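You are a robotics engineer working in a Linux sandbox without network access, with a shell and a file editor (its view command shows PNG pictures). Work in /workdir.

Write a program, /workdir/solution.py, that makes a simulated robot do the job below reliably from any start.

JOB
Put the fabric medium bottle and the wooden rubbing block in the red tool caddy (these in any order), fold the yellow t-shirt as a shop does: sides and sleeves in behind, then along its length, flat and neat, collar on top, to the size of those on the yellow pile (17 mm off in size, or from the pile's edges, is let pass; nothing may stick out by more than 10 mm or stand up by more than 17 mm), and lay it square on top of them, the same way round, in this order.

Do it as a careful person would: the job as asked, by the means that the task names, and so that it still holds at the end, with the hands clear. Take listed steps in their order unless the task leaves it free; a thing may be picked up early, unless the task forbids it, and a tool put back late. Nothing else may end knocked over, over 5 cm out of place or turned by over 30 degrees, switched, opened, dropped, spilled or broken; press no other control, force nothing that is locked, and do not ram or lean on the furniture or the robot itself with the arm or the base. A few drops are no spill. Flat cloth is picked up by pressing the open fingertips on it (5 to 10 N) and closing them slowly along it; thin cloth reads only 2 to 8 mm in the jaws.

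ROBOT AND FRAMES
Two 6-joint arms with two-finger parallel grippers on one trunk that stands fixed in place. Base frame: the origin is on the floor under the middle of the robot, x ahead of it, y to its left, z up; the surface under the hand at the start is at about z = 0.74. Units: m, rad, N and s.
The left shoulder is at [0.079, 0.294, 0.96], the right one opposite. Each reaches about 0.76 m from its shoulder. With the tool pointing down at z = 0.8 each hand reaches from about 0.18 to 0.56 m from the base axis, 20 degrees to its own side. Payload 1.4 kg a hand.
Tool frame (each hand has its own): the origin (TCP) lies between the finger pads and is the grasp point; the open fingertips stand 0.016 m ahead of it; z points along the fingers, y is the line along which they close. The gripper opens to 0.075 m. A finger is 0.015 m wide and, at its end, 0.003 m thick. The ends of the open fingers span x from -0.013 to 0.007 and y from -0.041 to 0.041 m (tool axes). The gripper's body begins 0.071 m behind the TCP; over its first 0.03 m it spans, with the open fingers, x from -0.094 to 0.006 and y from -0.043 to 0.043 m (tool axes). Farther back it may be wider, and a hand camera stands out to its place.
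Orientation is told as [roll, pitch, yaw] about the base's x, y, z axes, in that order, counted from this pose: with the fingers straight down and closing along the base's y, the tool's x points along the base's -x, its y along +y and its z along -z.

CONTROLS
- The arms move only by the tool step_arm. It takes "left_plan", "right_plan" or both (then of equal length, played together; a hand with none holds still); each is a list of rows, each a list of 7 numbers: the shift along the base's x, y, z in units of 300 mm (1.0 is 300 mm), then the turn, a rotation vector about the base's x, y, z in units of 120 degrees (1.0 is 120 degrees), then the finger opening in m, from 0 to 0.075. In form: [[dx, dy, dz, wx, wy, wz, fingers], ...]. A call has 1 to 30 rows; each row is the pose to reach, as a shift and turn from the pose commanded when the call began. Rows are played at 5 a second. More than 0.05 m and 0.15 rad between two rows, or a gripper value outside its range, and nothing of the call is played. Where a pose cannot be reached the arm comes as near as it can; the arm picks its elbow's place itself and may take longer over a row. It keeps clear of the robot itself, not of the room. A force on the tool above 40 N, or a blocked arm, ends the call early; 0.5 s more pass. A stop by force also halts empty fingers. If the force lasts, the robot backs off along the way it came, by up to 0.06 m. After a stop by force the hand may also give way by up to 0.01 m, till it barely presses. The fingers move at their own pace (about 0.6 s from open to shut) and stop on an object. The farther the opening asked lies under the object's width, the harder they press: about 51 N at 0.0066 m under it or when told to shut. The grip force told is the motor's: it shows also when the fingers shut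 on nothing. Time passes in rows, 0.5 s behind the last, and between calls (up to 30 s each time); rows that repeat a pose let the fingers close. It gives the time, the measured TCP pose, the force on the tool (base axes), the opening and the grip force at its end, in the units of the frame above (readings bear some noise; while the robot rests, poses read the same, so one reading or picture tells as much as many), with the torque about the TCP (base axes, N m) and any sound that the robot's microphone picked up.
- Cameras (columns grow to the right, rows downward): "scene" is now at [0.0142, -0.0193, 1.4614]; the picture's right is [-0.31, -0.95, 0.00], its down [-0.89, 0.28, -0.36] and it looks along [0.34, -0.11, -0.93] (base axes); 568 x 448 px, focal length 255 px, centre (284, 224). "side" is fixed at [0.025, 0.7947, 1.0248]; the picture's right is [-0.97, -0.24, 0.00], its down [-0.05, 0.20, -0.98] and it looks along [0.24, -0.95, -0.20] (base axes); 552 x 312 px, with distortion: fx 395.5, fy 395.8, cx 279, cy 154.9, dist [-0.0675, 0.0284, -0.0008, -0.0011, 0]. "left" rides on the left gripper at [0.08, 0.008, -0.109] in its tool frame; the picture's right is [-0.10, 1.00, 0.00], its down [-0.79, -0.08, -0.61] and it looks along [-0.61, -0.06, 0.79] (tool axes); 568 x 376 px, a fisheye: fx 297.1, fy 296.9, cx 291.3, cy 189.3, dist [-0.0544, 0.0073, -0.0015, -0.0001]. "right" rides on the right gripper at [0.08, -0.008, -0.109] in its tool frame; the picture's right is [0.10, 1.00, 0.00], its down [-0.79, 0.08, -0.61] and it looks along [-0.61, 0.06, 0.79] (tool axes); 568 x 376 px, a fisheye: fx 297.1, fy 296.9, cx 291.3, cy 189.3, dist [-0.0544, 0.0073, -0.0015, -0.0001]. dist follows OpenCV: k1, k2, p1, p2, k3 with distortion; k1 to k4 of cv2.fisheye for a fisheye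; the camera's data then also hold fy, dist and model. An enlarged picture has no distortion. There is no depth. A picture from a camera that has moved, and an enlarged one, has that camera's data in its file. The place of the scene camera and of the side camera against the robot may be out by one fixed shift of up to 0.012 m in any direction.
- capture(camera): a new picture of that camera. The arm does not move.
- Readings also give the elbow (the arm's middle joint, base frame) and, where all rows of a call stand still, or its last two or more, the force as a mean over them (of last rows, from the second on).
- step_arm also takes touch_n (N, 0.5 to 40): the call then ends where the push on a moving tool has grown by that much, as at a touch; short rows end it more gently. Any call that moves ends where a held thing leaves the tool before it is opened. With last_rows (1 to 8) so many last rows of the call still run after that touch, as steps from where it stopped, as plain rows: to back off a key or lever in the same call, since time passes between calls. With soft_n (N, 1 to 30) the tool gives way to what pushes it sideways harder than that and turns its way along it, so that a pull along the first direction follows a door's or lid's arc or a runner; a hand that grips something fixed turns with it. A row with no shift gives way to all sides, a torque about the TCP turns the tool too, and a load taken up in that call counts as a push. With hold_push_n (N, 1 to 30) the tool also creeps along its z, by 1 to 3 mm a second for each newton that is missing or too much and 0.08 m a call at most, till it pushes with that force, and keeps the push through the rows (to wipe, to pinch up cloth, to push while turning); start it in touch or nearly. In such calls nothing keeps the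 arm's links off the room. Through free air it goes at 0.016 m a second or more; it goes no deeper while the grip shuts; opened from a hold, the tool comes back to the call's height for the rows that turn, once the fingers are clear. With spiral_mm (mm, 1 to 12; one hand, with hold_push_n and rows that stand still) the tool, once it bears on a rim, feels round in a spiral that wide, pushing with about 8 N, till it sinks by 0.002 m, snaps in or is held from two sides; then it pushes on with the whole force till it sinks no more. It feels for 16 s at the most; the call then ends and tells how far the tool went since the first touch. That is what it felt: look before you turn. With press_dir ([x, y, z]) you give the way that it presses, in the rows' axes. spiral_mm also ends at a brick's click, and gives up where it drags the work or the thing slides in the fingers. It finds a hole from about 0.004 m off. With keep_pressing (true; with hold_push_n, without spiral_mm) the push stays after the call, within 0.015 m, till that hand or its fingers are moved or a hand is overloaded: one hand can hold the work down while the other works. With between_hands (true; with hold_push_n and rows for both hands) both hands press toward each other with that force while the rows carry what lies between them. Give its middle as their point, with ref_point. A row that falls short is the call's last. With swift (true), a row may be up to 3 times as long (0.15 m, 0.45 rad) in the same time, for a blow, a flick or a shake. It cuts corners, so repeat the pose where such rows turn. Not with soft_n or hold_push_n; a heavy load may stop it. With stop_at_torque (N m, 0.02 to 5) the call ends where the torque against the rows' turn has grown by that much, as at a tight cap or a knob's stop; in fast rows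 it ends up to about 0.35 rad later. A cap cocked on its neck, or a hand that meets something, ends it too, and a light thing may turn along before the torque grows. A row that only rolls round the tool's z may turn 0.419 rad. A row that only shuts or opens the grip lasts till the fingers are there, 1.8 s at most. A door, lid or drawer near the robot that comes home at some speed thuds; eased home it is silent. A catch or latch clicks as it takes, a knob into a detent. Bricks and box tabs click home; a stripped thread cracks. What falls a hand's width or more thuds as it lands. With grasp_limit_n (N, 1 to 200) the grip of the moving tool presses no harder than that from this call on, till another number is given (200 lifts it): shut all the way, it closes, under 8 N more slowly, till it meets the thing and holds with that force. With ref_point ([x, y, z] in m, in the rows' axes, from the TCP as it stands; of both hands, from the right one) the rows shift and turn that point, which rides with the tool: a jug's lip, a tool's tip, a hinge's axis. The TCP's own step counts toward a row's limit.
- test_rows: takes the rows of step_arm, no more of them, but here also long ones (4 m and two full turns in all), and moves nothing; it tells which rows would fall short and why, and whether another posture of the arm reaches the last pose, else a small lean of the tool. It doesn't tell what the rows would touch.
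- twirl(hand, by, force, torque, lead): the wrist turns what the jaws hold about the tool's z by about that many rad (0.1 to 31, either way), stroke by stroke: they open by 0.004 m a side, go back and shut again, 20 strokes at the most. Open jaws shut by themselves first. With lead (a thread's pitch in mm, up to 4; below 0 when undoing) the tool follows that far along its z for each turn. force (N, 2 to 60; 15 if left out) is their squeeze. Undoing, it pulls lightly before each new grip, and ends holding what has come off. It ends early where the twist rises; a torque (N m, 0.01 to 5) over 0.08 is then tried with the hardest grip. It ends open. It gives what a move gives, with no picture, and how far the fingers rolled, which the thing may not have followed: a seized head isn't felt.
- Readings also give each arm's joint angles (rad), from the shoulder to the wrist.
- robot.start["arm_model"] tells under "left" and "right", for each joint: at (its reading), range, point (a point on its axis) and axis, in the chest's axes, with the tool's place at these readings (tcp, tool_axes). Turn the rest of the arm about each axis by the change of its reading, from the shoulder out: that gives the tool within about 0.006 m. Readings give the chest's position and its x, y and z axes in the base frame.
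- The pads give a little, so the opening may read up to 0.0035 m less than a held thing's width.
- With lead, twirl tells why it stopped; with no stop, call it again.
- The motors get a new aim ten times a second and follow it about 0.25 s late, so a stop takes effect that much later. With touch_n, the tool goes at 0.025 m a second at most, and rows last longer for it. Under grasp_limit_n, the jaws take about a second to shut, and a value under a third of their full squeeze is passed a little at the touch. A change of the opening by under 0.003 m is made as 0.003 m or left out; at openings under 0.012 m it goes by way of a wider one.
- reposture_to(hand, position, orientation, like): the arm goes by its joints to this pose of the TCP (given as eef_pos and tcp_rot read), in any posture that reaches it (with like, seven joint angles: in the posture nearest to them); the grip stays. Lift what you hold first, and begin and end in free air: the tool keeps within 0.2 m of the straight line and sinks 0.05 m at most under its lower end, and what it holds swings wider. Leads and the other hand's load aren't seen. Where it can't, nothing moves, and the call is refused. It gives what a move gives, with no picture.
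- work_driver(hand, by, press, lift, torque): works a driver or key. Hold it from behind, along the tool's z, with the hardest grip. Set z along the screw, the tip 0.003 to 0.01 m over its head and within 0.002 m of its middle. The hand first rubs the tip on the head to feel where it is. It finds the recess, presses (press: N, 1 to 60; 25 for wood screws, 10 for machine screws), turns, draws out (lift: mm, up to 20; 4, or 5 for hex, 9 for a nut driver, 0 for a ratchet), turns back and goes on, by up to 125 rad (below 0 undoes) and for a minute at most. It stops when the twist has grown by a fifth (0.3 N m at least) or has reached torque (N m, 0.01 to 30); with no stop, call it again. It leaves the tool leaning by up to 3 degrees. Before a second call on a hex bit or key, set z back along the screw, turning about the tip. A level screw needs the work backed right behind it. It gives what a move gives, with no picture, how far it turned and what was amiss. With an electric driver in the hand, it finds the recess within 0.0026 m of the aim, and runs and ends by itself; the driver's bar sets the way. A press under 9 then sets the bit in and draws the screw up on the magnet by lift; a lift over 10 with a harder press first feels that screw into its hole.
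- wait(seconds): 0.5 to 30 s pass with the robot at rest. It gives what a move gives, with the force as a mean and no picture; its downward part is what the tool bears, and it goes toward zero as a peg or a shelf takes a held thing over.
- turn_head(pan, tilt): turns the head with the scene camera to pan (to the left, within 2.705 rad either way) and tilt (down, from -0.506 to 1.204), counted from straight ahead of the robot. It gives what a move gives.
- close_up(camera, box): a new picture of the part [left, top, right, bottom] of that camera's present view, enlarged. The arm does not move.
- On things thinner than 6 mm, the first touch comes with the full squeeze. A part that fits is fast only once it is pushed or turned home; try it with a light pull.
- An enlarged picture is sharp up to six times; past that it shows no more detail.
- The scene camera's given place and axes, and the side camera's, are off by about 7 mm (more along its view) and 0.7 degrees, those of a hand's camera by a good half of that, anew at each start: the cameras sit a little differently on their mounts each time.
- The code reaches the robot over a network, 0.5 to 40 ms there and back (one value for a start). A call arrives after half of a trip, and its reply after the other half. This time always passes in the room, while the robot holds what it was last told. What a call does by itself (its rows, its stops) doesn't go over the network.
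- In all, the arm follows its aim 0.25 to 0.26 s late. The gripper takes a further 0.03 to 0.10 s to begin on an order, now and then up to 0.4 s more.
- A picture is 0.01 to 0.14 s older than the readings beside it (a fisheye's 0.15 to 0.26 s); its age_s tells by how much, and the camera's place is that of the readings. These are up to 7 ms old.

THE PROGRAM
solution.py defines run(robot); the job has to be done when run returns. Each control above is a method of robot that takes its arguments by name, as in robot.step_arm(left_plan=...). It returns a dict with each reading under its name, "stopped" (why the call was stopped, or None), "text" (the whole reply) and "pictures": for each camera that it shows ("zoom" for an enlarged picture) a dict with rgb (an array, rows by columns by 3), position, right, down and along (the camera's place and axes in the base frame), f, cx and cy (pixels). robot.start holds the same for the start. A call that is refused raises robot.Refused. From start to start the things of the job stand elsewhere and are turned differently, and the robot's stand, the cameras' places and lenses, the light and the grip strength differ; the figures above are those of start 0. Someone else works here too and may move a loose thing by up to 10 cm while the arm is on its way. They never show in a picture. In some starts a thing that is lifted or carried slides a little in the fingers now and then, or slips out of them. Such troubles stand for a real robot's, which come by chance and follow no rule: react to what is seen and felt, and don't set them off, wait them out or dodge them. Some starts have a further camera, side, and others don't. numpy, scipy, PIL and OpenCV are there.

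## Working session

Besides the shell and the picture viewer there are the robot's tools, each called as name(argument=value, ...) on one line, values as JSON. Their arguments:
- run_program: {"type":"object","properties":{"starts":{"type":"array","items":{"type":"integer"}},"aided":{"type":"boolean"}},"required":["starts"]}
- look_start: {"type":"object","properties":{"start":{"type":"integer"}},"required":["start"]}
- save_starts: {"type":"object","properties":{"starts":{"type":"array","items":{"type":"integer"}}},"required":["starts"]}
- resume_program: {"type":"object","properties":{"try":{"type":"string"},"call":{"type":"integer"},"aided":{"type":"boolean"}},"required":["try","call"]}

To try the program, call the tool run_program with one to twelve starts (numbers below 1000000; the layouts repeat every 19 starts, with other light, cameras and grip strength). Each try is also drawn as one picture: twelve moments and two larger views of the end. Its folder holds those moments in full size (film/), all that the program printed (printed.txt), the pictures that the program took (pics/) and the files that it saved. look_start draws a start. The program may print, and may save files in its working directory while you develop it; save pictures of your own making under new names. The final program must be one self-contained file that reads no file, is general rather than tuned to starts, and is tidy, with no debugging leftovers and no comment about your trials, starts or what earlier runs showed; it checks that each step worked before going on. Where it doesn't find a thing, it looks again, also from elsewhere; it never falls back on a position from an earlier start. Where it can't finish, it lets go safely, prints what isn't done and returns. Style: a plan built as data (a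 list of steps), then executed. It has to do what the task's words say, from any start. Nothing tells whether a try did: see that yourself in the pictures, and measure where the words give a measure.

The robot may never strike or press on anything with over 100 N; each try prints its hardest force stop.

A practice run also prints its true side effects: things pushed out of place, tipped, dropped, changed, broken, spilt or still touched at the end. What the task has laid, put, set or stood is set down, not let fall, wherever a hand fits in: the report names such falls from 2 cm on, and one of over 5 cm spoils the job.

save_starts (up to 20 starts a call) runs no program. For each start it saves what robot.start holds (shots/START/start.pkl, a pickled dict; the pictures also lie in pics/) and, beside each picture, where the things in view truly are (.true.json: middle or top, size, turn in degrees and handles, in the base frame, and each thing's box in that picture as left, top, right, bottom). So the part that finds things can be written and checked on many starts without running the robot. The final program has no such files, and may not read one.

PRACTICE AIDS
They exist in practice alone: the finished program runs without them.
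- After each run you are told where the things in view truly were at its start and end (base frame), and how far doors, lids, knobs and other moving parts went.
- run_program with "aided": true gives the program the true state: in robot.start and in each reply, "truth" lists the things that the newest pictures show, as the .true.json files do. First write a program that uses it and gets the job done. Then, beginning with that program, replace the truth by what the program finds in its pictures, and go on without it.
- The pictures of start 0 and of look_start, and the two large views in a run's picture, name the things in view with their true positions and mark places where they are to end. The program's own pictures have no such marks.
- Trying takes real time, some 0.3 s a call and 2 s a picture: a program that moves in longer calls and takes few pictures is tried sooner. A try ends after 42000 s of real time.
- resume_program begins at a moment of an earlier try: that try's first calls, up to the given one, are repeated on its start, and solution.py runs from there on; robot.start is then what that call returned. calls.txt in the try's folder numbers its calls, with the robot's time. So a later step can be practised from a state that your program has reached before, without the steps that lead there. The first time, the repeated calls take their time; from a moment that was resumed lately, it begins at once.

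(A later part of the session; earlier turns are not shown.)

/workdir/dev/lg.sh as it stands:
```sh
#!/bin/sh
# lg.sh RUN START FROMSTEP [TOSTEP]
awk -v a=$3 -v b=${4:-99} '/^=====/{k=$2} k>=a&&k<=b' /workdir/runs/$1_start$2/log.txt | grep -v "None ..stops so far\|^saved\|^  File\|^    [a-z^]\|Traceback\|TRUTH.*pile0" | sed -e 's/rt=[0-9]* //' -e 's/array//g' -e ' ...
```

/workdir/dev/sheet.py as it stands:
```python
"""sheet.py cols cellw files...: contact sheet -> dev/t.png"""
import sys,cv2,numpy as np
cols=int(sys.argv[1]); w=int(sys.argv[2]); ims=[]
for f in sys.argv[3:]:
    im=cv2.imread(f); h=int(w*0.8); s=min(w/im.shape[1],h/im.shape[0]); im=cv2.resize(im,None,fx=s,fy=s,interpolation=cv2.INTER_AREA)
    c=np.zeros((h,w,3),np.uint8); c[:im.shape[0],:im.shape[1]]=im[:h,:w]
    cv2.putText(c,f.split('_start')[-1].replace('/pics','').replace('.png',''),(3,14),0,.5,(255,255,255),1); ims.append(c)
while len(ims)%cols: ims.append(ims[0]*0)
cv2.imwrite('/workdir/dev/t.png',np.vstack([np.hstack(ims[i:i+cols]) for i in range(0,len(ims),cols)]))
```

```bash
cd /workdir; sed -n 1,340p src/f_fold.py
```

```text
# ---------------------------------------------------------------- cloth

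PINCH_OPENING, PINCH_PUSH = 0.045, 5
FOUR_PLIES, BOTH_PLIES, ONE_PLY = 0.003, 0.0023, 0.0013
RIDGE, HOVER = 0.018, 0.062
NEAREST_TIP = (0.218, -np.inf, -np.inf)
# The way of the opening fingers as (outward, up, opening).
RELEASE = [(0.008, 0.0, 0.024), (0.016, 0.03, 0.024)]


def touching_height(pose):
    """How high the fingertips' middle is when their lowest corner is on the cloth."""
    return CLOTH_Z + np.abs(np.sin(np.radians(pose.lean[1:]))) @ [0.01, pose.opening / 2]


def pinch_pose(job, hand, point, yaw, pitch, **limits):
    pose = Pose(raised(point, CLOTH_Z + 0.005), np.array([yaw, pitch, 0]), PINCH_OPENING)
    return job.arms.posture(hand, pose, PINCH_CHANGES, **limits)


def press_on(job, poses, lags):
    """Sets the open fingertips on the cloth, level, and learns the arms' error in height from the touch."""
    arms = job.arms
    job.approach({hand: pose.shifted(0.04 * UP - lags[hand]) for hand, pose in poses.items()})
    arms.play([{hand: arms.levelled(hand, pose).shifted(0.01 * UP - lags[hand]) for hand, pose in poses.items()}], pace=0.02)
    if arms.touch_down(poses, PINCH_PUSH):
        for hand, pose in poses.items():
            arms.correct(hand, np.clip(touching_height(pose) - arms.measured(hand).tip[2], -0.02, 0.02) * UP)


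def pinch(job, places, outline, least=BOTH_PLIES, along=np.zeros(3), skew=1.0, inward=np.zeros(2)):
    """Presses the open fingertips on the cloth and closes them along it.

    places gives each hand's (point, yaw, pitch); outline is cloth for the hands' cameras to go by.
    In the direction `along` both hands have to miss their points alike, to within `skew`.
    A hand that gets too little tries again, opened wider and shifted by `inward`.
    """
    arms, misses = job.arms, {}
    poses = {hand: pinch_pose(job, hand, *place) or pinch_pose(job, hand, *place, slack=0.012)
             for hand, place in places.items()}
    if None in poses.values():
        raise Trouble("the shirt is out of reach")
    lags = job.home_in({hand: pose.shifted(HOVER * UP) for hand, pose in poses.items()}, outline)
    for attempt in range(4):
        for _ in range(4):
            press_on(job, poses, lags)
            for hand, pose in poses.items():
                if along.any():
                    job.sight(hand, outline)
                misses[hand] = LEVEL @ (arms.measured(hand).tip - pose.tip)
            print("misses", misses)  # DEV
            if all(np.linalg.norm(misses[hand]) < 0.007 for hand in poses) and np.ptp(np.dot(list(misses.values()), along)) < skew:
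                break
            others = [misses[hand] @ along * along for hand in misses if hand not in poses]
            lags = {hand: lags[hand] + misses[hand] - sum(others) for hand in poses}
            arms.play([{hand: arms.aim[hand].shifted(0.03 * UP) for hand in poses}])
        else:
            press_on(job, poses, lags)
        arms.grip(poses, 0.0, hold_push_n=PINCH_PUSH, **DOWNWARD)
        poses = {hand: pose.opened(pose.opening + 0.005).shifted(raised(inward, 0.0)) for hand, pose in poses.items()
                 if not (least if attempt < 2 else ONE_PLY) <= arms.width(hand) < 0.016}
        if not poses:
            return
        arms.play([{hand: arms.aim[hand].shifted(rise * UP).opened(pose.opening) for hand, pose in poses.items()}
                   for rise in (0.01, 0.04)])
    raise Trouble("the fingers get no hold on the shirt")


def carry_cloth(job, ways, pace):
    if not job.arms.move(ways, pace):
        raise Trouble("an arm was stopped while it carried the shirt")
    if min(map(job.arms.width, ways)) < 0.001:
        raise Trouble("the shirt slipped out of the fingers")


def let_go(job, hands, outward, way=RELEASE):
    """Opens the fingers so that they wipe the pinched ridge outward, and takes the hands away."""
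    arms, outward = job.arms, raised(outward, 0.0)
    arms.move({hand: [Pose(np.maximum(arms.aim[hand].tip + out * outward + up * UP, NEAREST_TIP), arms.aim[hand].lean, opening)
                      for out, up, opening in way] for hand in hands}, pace=0.016)
    arms.park(hands, rise=0.06)


# ---------------------------------------------------------------- the sides

# The strip tapers toward the hem, so that the hem half is hidden behind the collar half in the end.
HEM_POINT, SHOULDER_POINT, SIDE_POINT = np.array([(0.028, 0.083), (0.392, 0.095), (0.13, 0.135)])
HEM_END, COLLAR_END = SHIRT_OUTLINE[SHIRT_OUTLINE[:, 0] < 0.12], SHIRT_OUTLINE[SHIRT_OUTLINE[:, 0] > 0.24]
HEM_RANGE, STRIP_ANGLE, STRIP_Y = (0.26, 0.303), -4.0, -0.036
TAUT, RETRY_INWARD = 0.012, 0.006
# Each hand's way as (distance to the right of where it ends, height): up till the shirt hangs free, down to
# the right so that the right side lies face down, and back over it so that the left side goes under.
ZIGZAGS = {"left": [(-0.088, 0.35)] * 4 + [(-0.008, 0.311), (0.122, 0.231), (0.221, 0.153),
                                            (0.182, 0.153), (0.09, 0.049), (0.058, 0.025), (RIDGE, 0.012)],
           "right": [(-0.054, 0.356)] * 4 + [(0.031, 0.317), (0.164, 0.237), (0.262, 0.173),
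                                             (0.223, 0.173), (0.102, 0.056), (0.06, 0.026), (RIDGE, 0.012)]}
# A hand in the air droops by this part of its reach beyond some distance.
DROOP, DROOP_FROM = 0.12, 0.66
# How each hand is rolled on its way back.
TRAILING = {"left": -30, "right": 0}


def locate_shirt(job, guess, outline):
    for _ in range(2):
        view = job.look(shirt_box(guess))
        fit = fit_outline(view, guess, outline)
        if fit:
            return fit[0], chart(view, shirt_box(fit[0]), CLOTH_Z)
        guess = guess_shirt(job.look_round()) or guess
    raise Trouble("the shirt does not lie flat where it can be seen")


def hem_in_reach(job):
    """Whether the left hand can pinch the hem with its fingers square to the fold line, and with some reach to spare."""
    pose = pinch_pose(job, "left", job.shirt.at(HEM_POINT) + (0, -0.006), job.shirt.angle, 0)
    return pose is not None and abs(pose.lean[0] - job.shirt.angle) < 15


def shoulder_in_reach(job):
    pose = pinch_pose(job, "right", job.shirt.at(SHOULDER_POINT), job.shirt.angle, 25, slack=0.035)
    return pose is not None and pose.lean[1] < 34


def pinch_and_draw(job, point, part, in_reach, beyond=0.0):
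    """Pinches the flat shirt with the left hand and draws it, away from its middle, till it is in reach."""
    arms = job.arms
    shirt, outline = locate_shirt(job, job.shirt, part)
    pinch(job, {"left": (shirt.at(point), shirt.angle, 0)}, outline, inward=RETRY_INWARD * shirt.axes[0])
    way = normed(point - SHIRT_MIDDLE)
    for pull in np.arange(0, 0.16, 0.005):
        job.shirt = shirt.shifted(pull * way)
        if job.shirt.origin[0] < 0.212 or in_reach(job):
            break
    job.shirt = job.shirt.shifted(beyond * way)
    left = Pose(arms.measured("left").tip + raised(job.shirt.origin - shirt.origin, 0.008),
                np.array([*arms.aim["left"].lean[:2], -10]), 0.0)
    right = pinch_pose(job, "right", job.shirt.at(SHOULDER_POINT), shirt.angle, 25)
    carry_cloth(job, {"left": [arms.posture("left", left, other=right, margin=0.025) or left]}, 0.02)


def take_hem(job):
    """Pinches the left fold line at the hem, anew if a ply slips out. A shirt far to the right is first drawn by its side."""
    job.shirt, _ = locate_shirt(job, job.shirt, SHIRT_OUTLINE)
    if not hem_in_reach(job):
        pinch_and_draw(job, SIDE_POINT, SHIRT_OUTLINE, hem_in_reach, beyond=0.015)
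        let_go(job, ["left"], job.shirt.axes[1])
    pinch_and_draw(job, HEM_POINT, HEM_END, shoulder_in_reach)
    if job.arms.width("left") < BOTH_PLIES:
        let_go(job, ["left"], job.shirt.axes[1])
        pinch_and_draw(job, HEM_POINT, HEM_END, shoulder_in_reach)


def take_shoulder(job):
    job.shirt, outline = locate_shirt(job, job.shirt, COLLAR_END)
    pinch(job, {"right": (job.shirt.at(SHOULDER_POINT), job.shirt.angle, 25)}, outline, inward=-RETRY_INWARD * job.shirt.axes[0])


def fold_sides(job):
    """Lifts the shirt by the held line and lays it down in a zigzag, which puts both sides in behind."""
    arms = job.arms
    crease = Frame(np.array([np.clip(job.table_edge + 0.02, *HEM_RANGE), STRIP_Y]), STRIP_ANGLE)
    held = {hand: arms.measured(hand) for hand in HANDS}
    line = held["right"].tip - held["left"].tip
    span, start = np.linalg.norm(line) + TAUT, crease.shifted((HEM_POINT[0] - TAUT / 2, 0))
    shortenings = span - np.sqrt(span ** 2 - np.square(np.subtract(*ZIGZAGS.values())).sum(1))
    ways = {}
    for hand, places in (("left", shortenings), ("right", np.full_like(shortenings, span))):
        lean = np.array([arms.aim[hand].lean[0] + crease.angle - heading(line), arms.aim[hand].lean[1], 0])
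        droop = DROOP * max(start.origin[0] + places[0] - DROOP_FROM, 0.0)
        ways[hand] = [replace(arms.aim[hand], tip=held[hand].tip + 0.04 * UP)]
        ways[hand] += [Pose(raised(start.at((u, -aside)), CLOTH_Z + height + droop * (height > 0.1)), lean, 0.0)
                       for u, (aside, height) in zip(places, ZIGZAGS[hand])]
        ways[hand][-3:] = [replace(pose, lean=lean + (0, 0, TRAILING[hand])) for pose in ways[hand][-3:]]
    carry_cloth(job, {hand: way[:5] for hand, way in ways.items()}, pace=0.025)
    carry_cloth(job, {hand: way[5:8] for hand, way in ways.items()}, pace=0.025)
    carry_cloth(job, {hand: way[8:] for hand, way in ways.items()}, pace=0.025)
    across = raised(crease.axes[1], 0.0)
    arms.settle({hand: way[-1] for hand, way in ways.items()}, keep=np.outer(across, across))
    let_go(job, HANDS, crease.axes[1])
    job.shirt = crease.shifted((SHIRT_LENGTH, -FOLDED_WIDTH / 2))
    job.hook("strip")  # DEV


# ---------------------------------------------------------------- the partly folded shirt

# From here on the shirt's frame has its origin on the middle line, level with the collar's tips.
STRIP_THICKNESS, PACKET_THICKNESS = 0.011, 0.026


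def see_folded(job, length, z):
    """A view of the partly folded shirt, and the points that it covers at height z."""
    middle = job.shirt.shifted((-length / 2, 0))
    for box in (box_round(middle.at(CORNERS * [length, FOLDED_WIDTH]), 0.06), TABLE_AREA):
        view = job.look(box)
        patches = cloth_patches(view, box, [z], length / 10)
        if patches:
            return view, min(patches, key=lambda patch: np.linalg.norm(patch.mean(0) - middle.origin))
    raise Trouble("the shirt is not in view")


def folded_edges(view, points, thickness):
    """The edges in space of the partly folded shirt: its rim half way up, its print on top."""
    inside, outline = cKDTree(points[::7]), []
    for part, inner in ((0.4, False), (1.0, True)):
        edges = chart(view, box_round(points, 0.02), CLOTH_Z + part * thickness)
        cover = inside.query_ball_point(edges[:, :2], 0.01, return_length=True)
        outline.append(edges[(cover > 0) & ((cover > 36) == inner)])
    return np.vstack(outline)


def frame_through(marks, points):
    """The frame in which two points lie at two marks, the first of them exactly."""
    return Frame(points[0], heading(points[0] - points[1]) - heading(marks[0] - marks[1])).shifted(-marks[0])


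def find_marks(job, view, points, floor, thickness):
    """The middles of the collar and of the print of the partly folded shirt."""
    oval = next(find_prints(view, box_round(points, 0.0), floor + thickness), None)
    if oval is None:
        raise Trouble("the shirt does not lie face up")
    neck = find_neck(view, Frame(oval.origin, job.shirt.angle).shifted(-PRINT_FROM_COLLAR), floor + 0.008)
    guess = oval.shifted(-PRINT_FROM_COLLAR) if neck is None else frame_through([np.zeros(2), PRINT_FROM_COLLAR], [neck, oval.origin])
    return np.array([find_collar(view, guess, floor + 0.003), oval.origin])


def side_line(frame, points, side):
    """A frame along the left (1) or right (-1) edge of the shirt with its sides folded in."""
    u, v = frame.local(points).T
    stations = np.arange(0.05 - SHIRT_LENGTH, -0.055, 0.01)
    edge = [side * np.max(side * v[abs(u - station) < 0.002], initial=-1.0) for station in stations]
    slope, offset = np.polyfit(stations, edge, 1)
    return Frame(frame.at((0, offset)), frame.angle + np.degrees(np.arctan(slope)))


def measure_strip(job):
    """Sets the frame of the shirt with its sides folded in, and the places of its marks. Returns its width and edges."""
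    view, points = see_folded(job, SHIRT_LENGTH, CLOTH_Z + 0.4 * STRIP_THICKNESS)
    marks = find_marks(job, view, points, CLOTH_Z, STRIP_THICKNESS)
    job.shirt = Frame(marks[0], job.shirt.angle)
    for _ in range(2):
        left, right = (side_line(job.shirt, points, side) for side in (1, -1))
        job.shirt = Frame((left.origin + right.origin) / 2, (left.angle + right.angle) / 2)
    job.marks = job.shirt.local(marks)
    middle = (-SHIRT_LENGTH / 2, 0)
    return np.linalg.norm(left.at(middle) - right.at(middle)), folded_edges(view, points, STRIP_THICKNESS)


def measure_packet(job):
    """Sets the frame, the length and the edges of the folded shirt."""
    view, points = see_folded(job, FOLDED_LENGTH, CLOTH_Z + 0.4 * PACKET_THICKNESS)
    job.shirt = frame_through(job.marks, find_marks(job, view, points, CLOTH_Z, PACKET_THICKNESS))
    u, v = job.shirt.local(points).T
    job.packet_length = -np.mean([u[abs(v - side * PINCH_ASIDE) < 0.008].min(initial=0.0) for side in (1, -1)])
    job.packet_edges = folded_edges(view, points, PACKET_THICKNESS)


# ---------------------------------------------------------------- the length

# How far the last fold lies from the collar's tips, and each pinch from the middle line. The left hand gathers
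# its ridge short of its aim, so the line of the pinches slants.
FOLD_FROM_COLLAR, PINCH_ASIDE, FOLD_SLANT = 0.222, 0.06, 0.005
# How the hands are held across the shirt, as (yaw, pitch) at two distances from the robot: leaning apart, side by side.
CROSS_RANGE, CROSS_LEANS = (0.3, 0.5), {"left": [(-98, 38), (-88, 44)], "right": [(78, 36), (78, 36)]}
# The way of the held fold as (distance from its farthest or nearest place, height): up and on, which draws the hem
# after it, then back over the hem half. It stays low, so that the sides and sleeves stay in.
RISING = [(-0.03, 0.07), (0.0, 0.11)]
TUCKING = [(0.085, 0.11), (0.042, 0.066), (0.014, 0.032), (0.0, 0.018)]
NEAREST_FOLD, FOLD_TRAVEL, FOLD_ADVANCE = 0.262, 0.275, (0.03, 0.08)


def held_pose(hand, point, z, tilt=0):
    """A pose of a hand that holds the shirt across; a tilt swings its fingertips toward the collar."""
    yaw, pitch = (np.interp(point[0], CROSS_RANGE, angles) for angles in zip(*CROSS_LEANS[hand]))
    return Pose(raised(point, z), np.array([yaw, pitch, SIDES[hand] * tilt]), 0.0)


def pressing_lean(job, hand, point):
    """The (yaw, pitch) for pressing on the shirt at a point, with room left in the wrist to level the fingertips."""
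    pose = held_pose(hand, point, CLOTH_Z + 0.005)
    return (job.arms.posture(hand, pose, PINCH_CHANGES[:500], rolls=(-4, 4), slack=0.012) or pose).lean[:2]


def pinch_across(job, u, outline, least, skew, slant=0.0):
    """Pinches the folded shirt near both its sides. Returns where in its frame each hand holds it."""
    points = {hand: job.shirt.at((u + side * slant, side * PINCH_ASIDE)) for hand, side in SIDES.items()}
    pinch(job, {hand: (point, *pressing_lean(job, hand, point)) for hand, point in points.items()},
          outline, least, raised(job.shirt.axes[0], 0.0), skew)
    return {hand: job.shirt.local(job.arms.measured(hand).tip) for hand in HANDS}


def fold_length(job):
    """Lifts the middle of the shirt and lays the collar half over the hem half, whose end is left curled under."""
    width, outline = measure_strip(job)
    print("width", width, job.shirt, job.marks)  # DEV
    held = pinch_across(job, -FOLD_FROM_COLLAR, outline, FOUR_PLIES, skew=0.0015, slant=FOLD_SLANT)
    print("held", held)  # DEV
    fold = job.shirt.shifted((-FOLD_FROM_COLLAR, 0))
    nearest = max(NEAREST_FOLD, job.table_edge + 0.02) - fold.origin[0]
    farthest = np.clip(nearest + FOLD_TRAVEL, *FOLD_ADVANCE)
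    way = [(0.0, 0.03)] + [(farthest + u, height) for u, height in RISING] + [(nearest + u, height) for u, height in TUCKING]
    carry_cloth(job, {hand: [held_pose(hand, fold.at((u, held[hand][1] + 0.002 * side)), CLOTH_Z + height) for u, height in way]
                      for hand, side in SIDES.items()}, 0.03)
    job.hook("top")  # DEV
    job.shirt = job.shirt.shifted((nearest - RIDGE, 0))
    let_go(job, HANDS, -fold.axes[0])
    job.hook("folded")  # DEV


# ---------------------------------------------------------------- sliding

PILE_SPOTS, PILE_PRESS = [(0, 0), (-0.03, 0.015), (-0.05, 0.03)], 12
PACKET_SPOT, PACKET_PRESS = np.array([0.074, 0.05]), 5
WORKING_ANGLE, WORKING_GAP, WORKING_RANGE = 2.0, 0.02, (-0.15, -0.098)
# How far from its place a thing that has been slid may lie: along it, across it and in degrees.
PILE_SLACK, PACKET_SLACK = np.array([(0.014, 0.014, 6), (0.015, 0.03, 11)])


def misplacement(frame, goal, slack=PILE_SLACK):
    """How many times the slack a frame lies from its goal."""
    return np.max(np.abs([*goal.local(frame.origin), frame.angle - goal.angle]) / slack)


def press_along(job, rows, force):
    """From just over the first row ({hand: pose}), presses on what lies there and slides it through the others."""
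    arms = job.arms
    if arms.touch_down(rows[0], force):
        offsets = {hand: arms.measured(hand).tip - start.tip for hand, start in rows[0].items()}
        twists = {hand: arms.aim[hand].lean - start.lean for hand, start in rows[0].items()}
        for row in rows[1:] + rows[-1:] * 2:
            misses = {hand: LEVEL @ (end.tip + offsets[hand] - arms.measured(hand).tip) for hand, end in row.items()}
            if max(map(np.linalg.norm, misses.values())) > 0.004:
                arms.play([{hand: Pose(arms.aim[hand].tip + misses[hand], end.lean + twists[hand], end.opening)
                            for hand, end in row.items()}], pace=0.02, hold_push_n=force, **DOWNWARD)
    eased = {hand: replace(arms.aim[hand], tip=raised(arms.measured(hand).tip, arms.aim[hand].tip[2])) for hand in rows[0]}
    arms.play([eased, {hand: pose.shifted(0.04 * UP) for hand, pose in eased.items()}], pace=0.015)


def slide(job, rows, force):
    """Sets the fingertips on what lies at the first row, slides it through the others and takes the hands away."""
```

```bash
cd /workdir; sed -n 340,660p src/f_fold.py
```

```text
    """Sets the fingertips on what lies at the first row, slides it through the others and takes the hands away."""
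    arms = job.arms
    arms.move({hand: [start.shifted(0.08 * UP), start.shifted(0.035 * UP)] for hand, start in rows[0].items()})
    arms.play([{hand: arms.levelled(hand, start).shifted(0.015 * UP) for hand, start in rows[0].items()}])
    press_along(job, rows, force)
    arms.park(list(rows[0]))


def working_place(job):
    """Where the pile is put for the shirt to be laid on it: within reach of both hands, a hand's room from the caddy."""
    y = np.clip(job.arms.obstacles["caddy"][0][1] - FOLDED_WIDTH / 2 - 0.11, *WORKING_RANGE)
    return Frame(np.array([max(0.357, job.table_edge + 0.06), y]), WORKING_ANGLE)


def behind_fold(job):
    """The place for the pile in line with the folded shirt."""
    return job.shirt.shifted((-job.packet_length - WORKING_GAP - FOLDED_LENGTH / 2, 0))


def packet_rows(job, goal):
    """Both hands' poses on the folded shirt as its fold goes to a frame. They lean all along as they have to there."""
    fold = job.shirt.shifted((-job.packet_length, 0))
    leans = {hand: np.append(pressing_lean(job, hand, goal.at(PACKET_SPOT * (1, side))), 0) for hand, side in SIDES.items()}
    rows = []
    for part in np.linspace(0, 1, 2 + int(np.linalg.norm(goal.origin - fold.origin) / 0.045)):
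        frame, spot = fold.towards(goal, part), PACKET_SPOT + (0, 0.002 * (part > 0))
        rows.append(job.arms.leaning({hand: Pose(raised(frame.at(spot * (1, side)), CLOTH_Z + 0.008), leans[hand], 0.02)
                                      for hand, side in SIDES.items()}))
    return rows


def push_shirt_out(job):
    """Slides the folded shirt outward with both hands, to make room for the pile between it and the robot."""
    place = working_place(job)
    goal = place.shifted((FOLDED_LENGTH / 2 + WORKING_GAP, 0))
    measure_packet(job)
    for tolerance in (1.0, 1.5, 2.5):
        slide(job, packet_rows(job, goal), PACKET_PRESS)
        job.shirt = goal.shifted((job.packet_length, 0))
        measure_packet(job)
        job.hook("pushed")  # DEV
        if misplacement(behind_fold(job), place, PACKET_SLACK) < tolerance:
            return
    raise Trouble("the shirt does not slide")


def pile_rows(job, frames):
    """The right hand's poses on one spot of the pile as it goes through some frames, with the fingertips side by side."""
    for spot, yaw, pitch in itertools.product(PILE_SPOTS, (0, -10, 10, -20, 20), sorted(range(-20, 42, 4), key=abs)):
        poses = [Pose(raised(frame.at(spot), PILE_Z + 0.003), np.array([frame.angle + yaw, pitch, 0]), 0.075) for frame in frames]
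        if all(job.arms.allows("right", pose.tip, pose.lean)[0] for pose in poses):
            return [{"right": pose} for pose in poses]
    raise Trouble("the pile is out of reach")


def fetch_pile(job):
    """Slides the pile in line with the shirt, behind its fold."""
    job.pile_home = see_pile(job, job.pile.origin)
    job.set_pile(job.pile_home, PILE_Z)
    goal = behind_fold(job)
    for tolerance in (1.0, 1.0, 2.2):
        beside = [goal.shifted((0, -0.22))] if goal.local(job.pile.origin)[1] < -0.25 else []
        slide(job, pile_rows(job, [job.pile, *beside, goal]), PILE_PRESS)
        job.set_pile(see_pile(job, goal.origin), PILE_Z)
        if misplacement(job.pile, goal) < tolerance:
            return
    raise Trouble("the pile does not come within reach of both hands")


# ---------------------------------------------------------------- onto the pile

# How far from the fold it is pinched, and how far the fold ends up behind the hands.
FOLD_PINCH, FOLD_OVERRUN = 0.026, 0.03
# The way of the held fold as (distance short of its end, height over the pile, tilt of the hands): first so high that
# the shirt's ends climb the pile's edge, then down. It goes higher still if they take the pile along.
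CLIMBING = [(0.19, 0.078, 15), (0.145, 0.078, 15), (0.1, 0.075, 15), (0.055, 0.058, 5)]
LANDING = [(0.022, 0.035, 0), (0.0, 0.016, 0)]
MORE_LIFT, MOST_LIFT, MOST_STEER = 0.025, 0.05, 6.0
# The way of the opening fingers that lays the pinched fold over, as (outward, up, opening).
SMOOTHING = [(0.012, 0.0, 0.03), (0.02, 0.01, 0.03), (0.034, 0.004, 0.03), (0.042, -0.004, 0.03), (0.042, 0.03, 0.03)]


def pile_view(job):
    return job.look(box_round(job.pile.origin, 0.19))


def near_end(job, view):
    """The edges of the pile's near end and print, which stay in view while the shirt is drawn on, in the pile's frame."""
    edges = chart(view, box_round(job.pile.origin, 0.16), PILE_Z - 0.007)
    outline = np.column_stack([job.pile.local(edges), edges[:, 2], edges[:, 3:] @ job.pile.axes.T])
    return outline[(outline[:, 0] < -0.06) & (abs(outline[:, 1]) < 0.11)]


def follow_pile(job, pile_end):
    """Looks whether the pile's near end is where it was. If it is not, notes where the pile is and returns True."""
    view = pile_view(job)
    gaps, _ = cKDTree(near_end(job, view)[:, :2]).query(pile_end[abs(pile_end[:, 3]) > 0.7, :2])
    fit = np.mean(gaps < 0.004) < 0.35 and fit_outline(view, job.pile, pile_end, least=60)
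    print("LAY still", np.mean(gaps < 0.004), len(gaps), fit)  # DEV
    if fit:
        job.set_pile(fit[0], PILE_Z)
    return bool(fit)


def fold_row(job, held, pile, short, height, tilt=0, steer=0.0):
    """The poses in which the hands hold the fold over a pile."""
    fold = Frame(pile.at((FOLD_OVERRUN - job.packet_length / 2 + short, 0)), pile.angle + steer)
    middle = (held["left"][0] + held["right"][0]) / 2
    return {hand: held_pose(hand, fold.at(held[hand] + (-middle, 0.002 * side)), PILE_Z + height, tilt) for hand, side in SIDES.items()}


def carry_fold(job, *rows):
    carry_cloth(job, {hand: [row[hand] for row in rows] for hand in HANDS}, 0.02)


def climb_pile(job, held, pile_end):
    """Draws the held shirt up the pile's edge. A pile that comes along is slid back under the hands."""
    place, lift = job.pile, 0.0
    carry_fold(job, *({hand: held_pose(hand, job.shirt.at(held[hand]), z, tilt) for hand in HANDS}
                      for z, tilt in ((CLOTH_Z + 0.035, 0), (PILE_Z + CLIMBING[0][1], 15))))
    for short, height, tilt in CLIMBING:
        for _ in range(3):
            carry_fold(job, fold_row(job, held, job.pile, short, height + lift, tilt))
            job.hook("climb")  # DEV
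            if not follow_pile(job, pile_end):
                break
            lift = min(lift + MORE_LIFT, MOST_LIFT)
            if misplacement(job.pile, place) > 0.8:
                rows = [fold_row(job, held, pile, min(short, 0.13), 0.02) for pile in (job.pile, place)]
                carry_fold(job, rows[0])
                press_along(job, rows, PILE_PRESS / 2)
                job.set_pile(place, PILE_Z)
                carry_fold(job, fold_row(job, held, place, short + 0.04, height + lift, tilt))
                follow_pile(job, pile_end)


def collar_miss(job, short):
    """How far from its place over the pile the collar of the held shirt is, along the pile and to its left."""
    goal = job.pile.shifted(job.marks[0] + (job.packet_length / 2 + short, 0))
    collar = find_neck(pile_view(job), goal.shifted((0.012, 0)), PILE_Z + 0.012)
    print("LAY", job.pile, collar is not None and goal.local(collar))  # DEV
    return np.zeros(2) if collar is None else goal.local(collar)


def lay_on_pile(job):
    """Takes the folded shirt by its fold and draws it up onto the pile, which pulls both its halves straight."""
    length, pile_end = job.packet_length, near_end(job, pile_view(job))
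    held = pinch_across(job, FOLD_PINCH - length, np.vstack([job.packet_edges, job.pile.place(PILE_OUTLINE)]), BOTH_PLIES, skew=0.004)
    print("held", held)  # DEV
    climb_pile(job, held, pile_end)
    steer = 0.0
    for (last, _, _), (short, height, tilt) in zip([CLIMBING[-1], *LANDING], LANDING):
        beyond, aside = collar_miss(job, last)
        steer = np.clip(steer - 0.8 * np.degrees(aside / length), -MOST_STEER, MOST_STEER)
        print("LAY steer", steer)  # DEV
        carry_fold(job, fold_row(job, held, job.pile, short or np.clip(-beyond / 2, -0.005, 0.01), height, tilt, steer))
        job.hook("over")  # DEV
    let_go(job, HANDS, -job.pile.axes[0], SMOOTHING)
    job.set_pile(job.pile, PILE_Z + PACKET_THICKNESS)
    job.hook("done")  # DEV


# ---------------------------------------------------------------- the shirt's sides

PILE_SIDE, NEAT, LET_PASS = 0.0945, 0.004, 0.017
# Where along the pile its sides are patted, and the way of the shut fingers as (distance from its side, height over it).
PAT_PLACES = (0.075, 0.04, 0.0)
PAT = [(0.036, -0.002), (0.014, -0.001), (-0.003, 0.005)]


def feel_for_table(job, pose):
    """Sets the right fingertips down at a pose, level. Returns the height at which they meet something."""
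    arms = job.arms
    arms.move({"right": [pose.shifted(0.11 * UP)]})
    arms.settle({"right": pose}, keep=LEVEL)
    arms.play([{"right": replace(arms.levelled("right", pose), tip=raised(arms.aim["right"].tip, TABLE_Z + 0.02))}], pace=0.015)
    arms.touch_down(["right"], PUSH_DOWN)
    return arms.measured("right").tip[2]


def overhangs(job):
    """How far the shirt reaches beyond the left (1) and the right (-1) side of the pile."""
    patches = cloth_patches(pile_view(job), box_round(job.pile.origin, 0.19), [PILE_Z + 0.01], 0.02)
    if not patches:
        raise Trouble("the pile is not in view")
    u, v = job.pile.local(patches[0]).T
    return {side: np.max(side * v[u > -0.04]) - PILE_SIDE for side in (1, -1)}


def pat_side(job, side, overhang, deeper):
    """Pushes what hangs over one side of the pile back in, with the flat of the right hand's shut fingers."""
    arms = job.arms

    def pose(along, gap, z):
        return Pose(raised(job.pile.at((along, side * (PILE_SIDE + gap))), z), np.array([job.pile.angle, 13, 0]), 0.0)

    clear = max(PAT[0][0], overhang + 0.018)
    floor = feel_for_table(job, pose(PAT_PLACES[0], clear, TABLE_Z + 0.01))
    top = PILE_Z + np.clip(floor - TABLE_Z, -0.008, 0.008)
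    for along in PAT_PLACES:
        way = [pose(along, clear, top + PAT[0][1])] + [pose(along, gap - deeper, top + height) for gap, height in PAT[1:]]
        arms.play([{"right": way[0]}], pace=0.02)
        arms.settle({"right": way[0]})
        lag = (arms.measured("right").tip - arms.aim["right"].tip) * UP
        arms.play([{"right": step.shifted(-lag)} for step in way[1:]], pace=0.01)
        arms.settle({"right": way[-1]})
        arms.play([{"right": pose(along, clear, top + PAT[-1][1]).shifted(-lag)}], pace=0.02)
    arms.park(["right"], rise=0.08)


def square_sides(job):
    """Pats in the edges of the shirt that hang over the pile's sides."""
    for deeper in (0.0, 0.005):
        hanging = {side: overhang for side, overhang in overhangs(job).items() if overhang > NEAT + deeper / 2}
        print("OVERHANG", overhangs(job))  # DEV
        if not hanging:
            return
        for side, overhang in hanging.items():
            pat_side(job, side, overhang, deeper)
        job.hook("patted")  # DEV
    print("OVERHANG", overhangs(job))  # DEV
    if max(overhangs(job).values()) > LET_PASS:
        raise Trouble("the shirt hangs over the pile's side")


# ---------------------------------------------------------------- the pile's way back

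# The fingertips push the pile's left foot, just over the table, in strokes that are short enough to keep that height.
PUSH_DOWN, PUSH_HEIGHT, PUSH_ASIDE = 4, 0.002, FOLDED_WIDTH / 2 + 0.016
FIRST_STROKE, LONGEST_STROKE = 0.12, 0.21
# How they are set down beside it, as (gap, pitch), the best first.
PUSH_STARTS = [(0.034, -8), (0.034, -4), (0.026, -4), (0.034, 0), (0.024, 0), (0.03, 6), (0.018, 4), (0.018, 8)]
LESS_YAW = np.outer(np.arange(0, -32, -2), (1, 0, 0))
# The sharpest turn that a pushed pile follows, in degrees a metre, and how far off its middle it is pushed for that.
SHARPEST_TURN, TURN_LEVER = 140, 0.024


def push_pose(job, pile, along=0.0, pitch=-8):
    """The right hand at the left foot of a pile, as square to it as the wrist turns; None if it is out of reach."""
    pose = Pose(raised(pile.at((along, PUSH_ASIDE)), TABLE_Z + 0.01), np.array([90 + pile.angle, pitch, 0]), 0.075)
    return job.arms.posture("right", pose, LESS_YAW, slack=0.016)


def rim_room(job, pose):
    """The gap between the sloping backs of the fingers and the caddy's rim."""
    backs = Frame(pose.tip[:2], pose.lean[0]).at([(0.055 - 0.0014 * pose.lean[1], side * 0.05) for side in (1, -1)])
    return job.caddy.outside(CADDY_SIZE, backs).min()


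def steering(pile, goal):
    """The length and the turn (degrees a metre) of the first of the gentlest strokes that take the pile to goal.

    A pushed pile goes square to the two fingertips, so it is steered like a cart.
    """
    aside, distance = pile.local(goal.origin) * (1, -1)
    count = int(np.ceil(distance / LONGEST_STROKE))
    length, slack = distance / count, np.array([0.012, 8.0])
    effects = length * np.column_stack([np.radians((np.arange(count, 0, -1) - 0.5) * length), np.ones(count)]) / slack
    turns = np.linalg.solve(effects @ effects.T + np.eye(count) / SHARPEST_TURN ** 2, effects @ ([aside, goal.angle - pile.angle] / slack))
    return length, np.clip(turns[0], -SHARPEST_TURN, SHARPEST_TURN)


def stroke(job, length, turn, farther):
    """The right hand's poses for one push, from a place beside the pile that is as clear of the caddy as may be."""
    pile, lever = job.pile, 0.005 - TURN_LEVER * turn / SHARPEST_TURN
    starts = [(pose, along) for along, (gap, pitch) in itertools.product(np.linspace(lever, -0.04, 3), PUSH_STARTS)
              if (pose := push_pose(job, pile.shifted((0, gap + farther)), along, pitch))]
    if not starts:
        raise Trouble("the hand does not get beside the pile")
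    start, along = max(starts, key=lambda found: min(rim_room(job, found[0]), 0.0))
    poses, count = [start], int(np.ceil(length / 0.02))
    while len(poses) < count + 2 and (pose := push_pose(job, pile, along, start.lean[1])):
        poses.append(pose)
        pile = Frame(pile.origin + length / count * unit(pose.lean[0] + 180), pose.lean[0] - 90 + turn * length / count)
    return poses


def push_pile(job, length, turn):
    """Makes one stroke. Fingers that land on something are set down anew, a little farther off or nearer."""
    arms = job.arms
    for farther in (0.0, 0.012, -0.008):
        poses = stroke(job, length, turn, farther)
        floor = feel_for_table(job, poses[0])
        if floor < TABLE_Z + 0.015:
            z, roll = min(floor, TABLE_Z + 0.007) + PUSH_HEIGHT, arms.aim["right"].lean * (0, 0, 1)
            if arms.play([{"right": Pose(raised(pose.tip, z), pose.lean + roll, pose.opening)} for pose in poses], pace=0.022):
                arms.settle({"right": poses[-1]}, keep=LEVEL)
            job.pile = Frame(arms.measured("right").tip[:2], arms.aim["right"].lean[0] - 90).shifted((0, -PUSH_ASIDE))
            arms.play([{"right": arms.aim["right"].shifted(raised(0.025 * job.pile.axes[1], 0.012))}])
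            break
    arms.park(["right"], rise=0.1)


def is_home(pile, home):
    return np.linalg.norm(pile.origin - home.origin) < 0.045 and abs(pile.angle - home.angle) < 25


def return_pile(job):
    """Slides the pile back to its place, and checks that by the print of the shirt that lies on top."""
    home, job.shirt = job.pile_home, None
    if home is None or is_home(job.pile, home):
        return
    job.arms.obstacles.pop("pile", None)
    marker, _ = see_print(job, job.pile.origin, job.pile_top)
    slip, twist = marker.local(job.pile.origin), job.pile.angle - marker.angle
    last = push_pose(job, home)
    goal = Frame(home.origin, last.lean[0] - 90) if last else home
    for longest in [FIRST_STROKE] + [LONGEST_STROKE] * 5:
        if job.pile.local(home.origin)[1] > -0.022:
            break
        length, turn = steering(job.pile, goal)
        print("PILE stroke", length, turn)  # DEV
        push_pile(job, min(length, longest), turn)
        print("PILE pushed", job.pile)  # DEV
        marker, _ = see_print(job, job.pile.origin, job.pile_top)
        job.pile = Frame(marker.at(slip), marker.angle + twist)
        print("PILE", job.pile, home)  # DEV
        job.hook("home")  # DEV
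    if not is_home(job.pile, home):
        raise Trouble("the pile is not back in its place")
```

```bash
cd /workdir; ls runs/042_start78 | head -40; ls runs/042_start78/pics | wc -l; W=170 dev/lg.sh 042 78 7 8 | cut -c1-190 | sed -n 14,60p; cat dev/hk.py | head -40
```

```text
calls.txt
film
film.png
log.txt
main_used.py
pics
printed.txt
solution.py
state0.pkl
state1.pkl
state10.pkl
state11.pkl
state2.pkl
state3.pkl
state4.pkl
state5.pkl
state6.pkl
state7.pkl
state8.pkl
state9.pkl
156
#177 t=201.1 touch_down<press_along n=3 R p=[ 0.3124 -0.1677 0.7577] e=[-2 1 6] lean=[78 36 -4] F=[-0.5, -1.5, 7.7] w=0.0204 g=0.1
#178 t=202.3 press_along<slide n=3 L p=[ 0.3672 -0.0838 0.7562] e=[ 3 -13 6] lean=[-88 37 -2] F=[-3.8, 2.6, 5.0] w=0.0202 g=0.1
#178 t=202.3 press_along<slide n=3 R p=[ 0.3575 -0.1715 0.7585] e=[1 3 6] lean=[77 37 -4] F=[-5.0, 0.7, 5.7] w=0.0204 g=0.0
#179 t=203.4 press_along<slide n=3 L p=[ 0.4044 -0.0795 0.7542] e=[ 1 -13 6] lean=[-88 36 1] F=[-5.8, 2.6, 7.3] w=0.0202 g=0.1
#179 t=203.4 press_along<slide n=3 R p=[ 0.3953 -0.1753 0.7574] e=[0 6 6] lean=[77 38 -4] F=[-5.4, 1.1, 7.3] w=0.0204 g=0.0
#180 t=204.6 press_along<slide n=3 L p=[ 0.4509 -0.0819 0.7541] e=[ 5 -12 6] lean=[-88 37 -1] F=[-6.9, 2.9, 8.4] w=0.0202 g=0.1
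#180 t=204.6 press_along<slide n=3 R p=[ 0.44 -0.1819 0.7574] e=[2 6 6] lean=[77 38 -4] F=[-5.8, 1.2, 6.9] w=0.0204 g=0.1
#181 t=205.8 press_along<slide n=3 L p=[ 0.4862 -0.0861 0.7546] e=[ 4 -11 6] lean=[-88 37 -1] F=[-7.7, 3.1, 7.5] w=0.0202 g=0.1
#181 t=205.8 press_along<slide n=3 R p=[ 0.4792 -0.1851 0.757 ] e=[1 6 6] lean=[77 38 -4] F=[-6.2, 0.8, 7.4] w=0.0204 g=0.1
#182 t=206.9 press_along<slide n=3 L p=[ 0.5281 -0.0914 0.7552] e=[ 6 -11 6] lean=[-88 37 -1] F=[-8.4, 3.0, 6.6] w=0.0202 g=0.1
#182 t=206.9 press_along<slide n=3 R p=[ 0.5225 -0.1892 0.7568] e=[1 7 6] lean=[77 38 -4] F=[-5.9, 1.4, 6.9] w=0.0204 g=0.2
#183 t=208.1 press_along<slide n=3 L p=[ 0.5574 -0.0953 0.7545] e=[ -2 -11 6] lean=[-88 35 9] F=[2.5, -1.6, 8.2] w=0.0202 g=0.0
#183 t=208.1 press_along<slide n=3 R p=[ 0.5637 -0.1937 0.7567] e=[1 7 6] lean=[78 38 -4] F=[-7.6, 1.2, 7.4] w=0.0204 g=0.0
#184 t=208.8 press_along<slide n=1 L p=[ 0.5719 -0.0955 0.7556] e=[ 3 -12 6] lean=[-88 35 11] F=[-10.2, 4.4, 6.2] w=0.0202 g=0.2
#184 t=208.8 press_along<slide n=1 R p=[ 0.564 -0.1936 0.7564] e=[1 6 6] lean=[78 38 -4] F=[-10.4, 0.4, 7.4] w=0.0204 g=0.0
#185 t=209.6 press_along<slide n=1 L p=[ 0.5702 -0.0967 0.7553] e=[ 7 -13 6] lean=[-88 35 11] F=[7.2, -5.3, 6.1] w=0.0202 g=0.0
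#185 t=209.6 press_along<slide n=1 R p=[ 0.5643 -0.1939 0.7567] e=[1 6 6] lean=[78 38 -4] F=[-9.1, 1.6, 6.9] w=0.0204 g=0.1
#186 t=211.3 press_along<slide n=5 L p=[ 0.5717 -0.0987 0.7799] e=[ 2 -2 -9] lean=[-88 32 10] F=[1.8, -0.8, -3.5] w=0.0202 g=0.0
#186 t=211.3 press_along<slide n=5 R p=[ 0.5652 -0.1929 0.7867] e=[ 1 1 -4] lean=[78 36 -4] F=[3.7, 0.1, -4.2] w=0.0206 g=0.0
#188 t=216.3 move<park n=21 L p=[0.3828 0.4222 1.1156] e=[ 3 2 -4] lean=[15 61 1] F=[0.0, 0.0, -3.3] w=0.0451 g=0.2
#188 t=216.3 move<park n=21 R p=[ 0.4228 -0.4171 1.2848] e=[3 3 5] lean=[-14 81 -1] F=[-2.2, 1.1, -4.1] w=0.0445 g=0.0
#189 t=217.0 park<slide reposture_to {'hand': 'left', 'position': [0.34882278016277596, 0.4174179820869275, 1.1246757953604622], 'orientation': [-2.7755575615628914e-17, 
#190 t=217.8 park<slide reposture_to {'hand': 'right', 'position': [0.3969553936295921, -0.4165028961023851, 1.291391809930724], 'orientation': [1.942890293094024e-16, -1
#191 look<see_folded close_up
votes 0.026765427
 > measure_packet (Frame(origin=([ 0.7217, -0.1498]), angle=-2.38280684637557), np.float64(0.2266))
HOOK pushed
#192 push_shirt_out close_up
#193 t=219.3 push_shirt_out wait {'seconds': 0.5}
TRUTH pushed yellow t-shirt {'centre': [0.582, -0.143, 0.755], 'corners': [[0.496, -0.221, 0.752], [0.699, -0.235, 0.749], [0.695, -0.057, 0.746], [0.499, -0.061, 0.755]]
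TRUTH pushed pile {'centre': [0.425, -0.682, 0.771], 'yaw': -87.0, 'tilt': 0}
errors {'left': ([16.4, -2.7, -6.8, -1.2, -0.5, -0.6, -0.2, -2.6, 0.4]), 'right': ([12. , 3.7, -0.1, -0.7, -0.1, 0.3, 2.3, 0.2, 1. ])}
TRUTH (last seen) yellow t-shirt {'centre': [0.582, -0.143, 0.755], 'corners': [[0.496, -0.221, 0.752], [0.699, -0.235, 0.749], [0.695, -0.057, 0.746], [0.499, -0.061, 0.
TRUTH (last seen) pile {'centre': [0.425, -0.682, 0.771], 'yaw': -87.0, 'tilt': 0}
===== 8 draw the pile within reach of both hands
#194 look<see_print close_up
 > register (([29.5, 16. , 0. , 0. , -0. , -2.6]), 630)
 > see_pile Frame(origin=([ 0.4257, -0.6836]), angle=np.float64(1.6808963291825596))
#196 t=223.3 move<slide n=14 R p=[ 0.4223 -0.6827 0.8204] e=[-3 1 2] lean=[ 1 21 0] F=[-0.1, 0.9, 2.9] w=0.0745 g=0.1
#197 t=224.0 slide<fetch_pile n=1 R p=[ 0.4239 -0.6788 0.8007] e=[-2 5 3] lean=[ 1 20 -1] F=[-0.2, -0.8, 1.8] w=0.0745 g=0.0
#198 t=225.2 touch_down<press_along n=3 R p=[ 0.4253 -0.6817 0.7875] e=[0 2 6] lean=[ 2 20 -2] F=[-0.2, 1.2, 3.9] w=0.0745 g=0.0
#199 t=226.3 touch_down<press_along n=3 R p=[ 0.4259 -0.6829 0.7805] e=[0 1 6] lean=[ 1 20 -2] F=[-3.9, 3.9, 8.7] w=0.0743 g=0.1
#200 t=227.5 touch_down<press_along n=3 R p=[ 0.4249 -0.6838 0.7786] e=[-1 0 6] lean=[ 1 20 -2] F=[-0.6, 0.1, 13.3] w=0.0743 g=0.1
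#201 t=228.6 touch_down<press_along n=3 R p=[ 0.425 -0.6839 0.7781] e=[-1 0 6] lean=[ 1 20 -2] F=[0.1, -0.7, 15.0] w=0.0743 g=0.0
#202 t=232.6 press_along<slide n=17 R p=[ 0.3865 -0.3733 0.7802] e=[ 34 -19 6] lean=[-3 27 -6] F=[1.2, -6.8, 15.1] w=0.0737 g=0.1
#203 t=235.6 press_along<slide n=12 R p=[ 0.3496 -0.1237 0.7822] e=[22 -7 6] lean=[-3 25 -4] F=[0.6, -7.9, 15.7] w=0.0737 g=0.0
#204 t=236.3 press_along<slide n=1 R p=[ 0.3504 -0.1258 0.7802] e=[11 2 6] lean=[-4 23 -2] F=[-3.0, -3.8, 17.9] w=0.0741 g=0.0
"""hk.py RUN starts tag[,tag] kinds cols cellw : sheet of the pictures taken in hooks. kinds: s(ide) t(op) l r"""
import sys,glob,json,re,os
run,starts,tags,kinds,cols,w=sys.argv[1:7]
out=[]
for s in starts.split(','):
    d=f'/workdir/runs/{run}_start{s}'
    pics=sorted(f for f in glob.glob(d+'/pics/*.png') if not f.split('/')[-1].startswith('000'))
    ev=[];tag=None
    for l in open(d+'/log.txt'):
        if l.startswith('HOOK'): tag=l.split()[1]
        m=re.search(r" (capture|close_up) \{'camera': '(\w+)'",l)
        if m: ev.append((tag,m.group(1),m.group(2)))
        if " wait {" in l: tag=None
    pics=pics[len(pics)-len(ev):]
    for t in tags.split(','):
        for k in kinds:
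            want={'s':('close_up','side'),'t':('close_up','scene'),'l':('capture','left'),'r':('capture','right')}[k]
            out+=[p for p,e in zip(pics,ev) if e==(t,*want)][-1:]
os.system(f'python3 /workdir/dev/sheet.py {cols} {w} '+' '.join(out))
```

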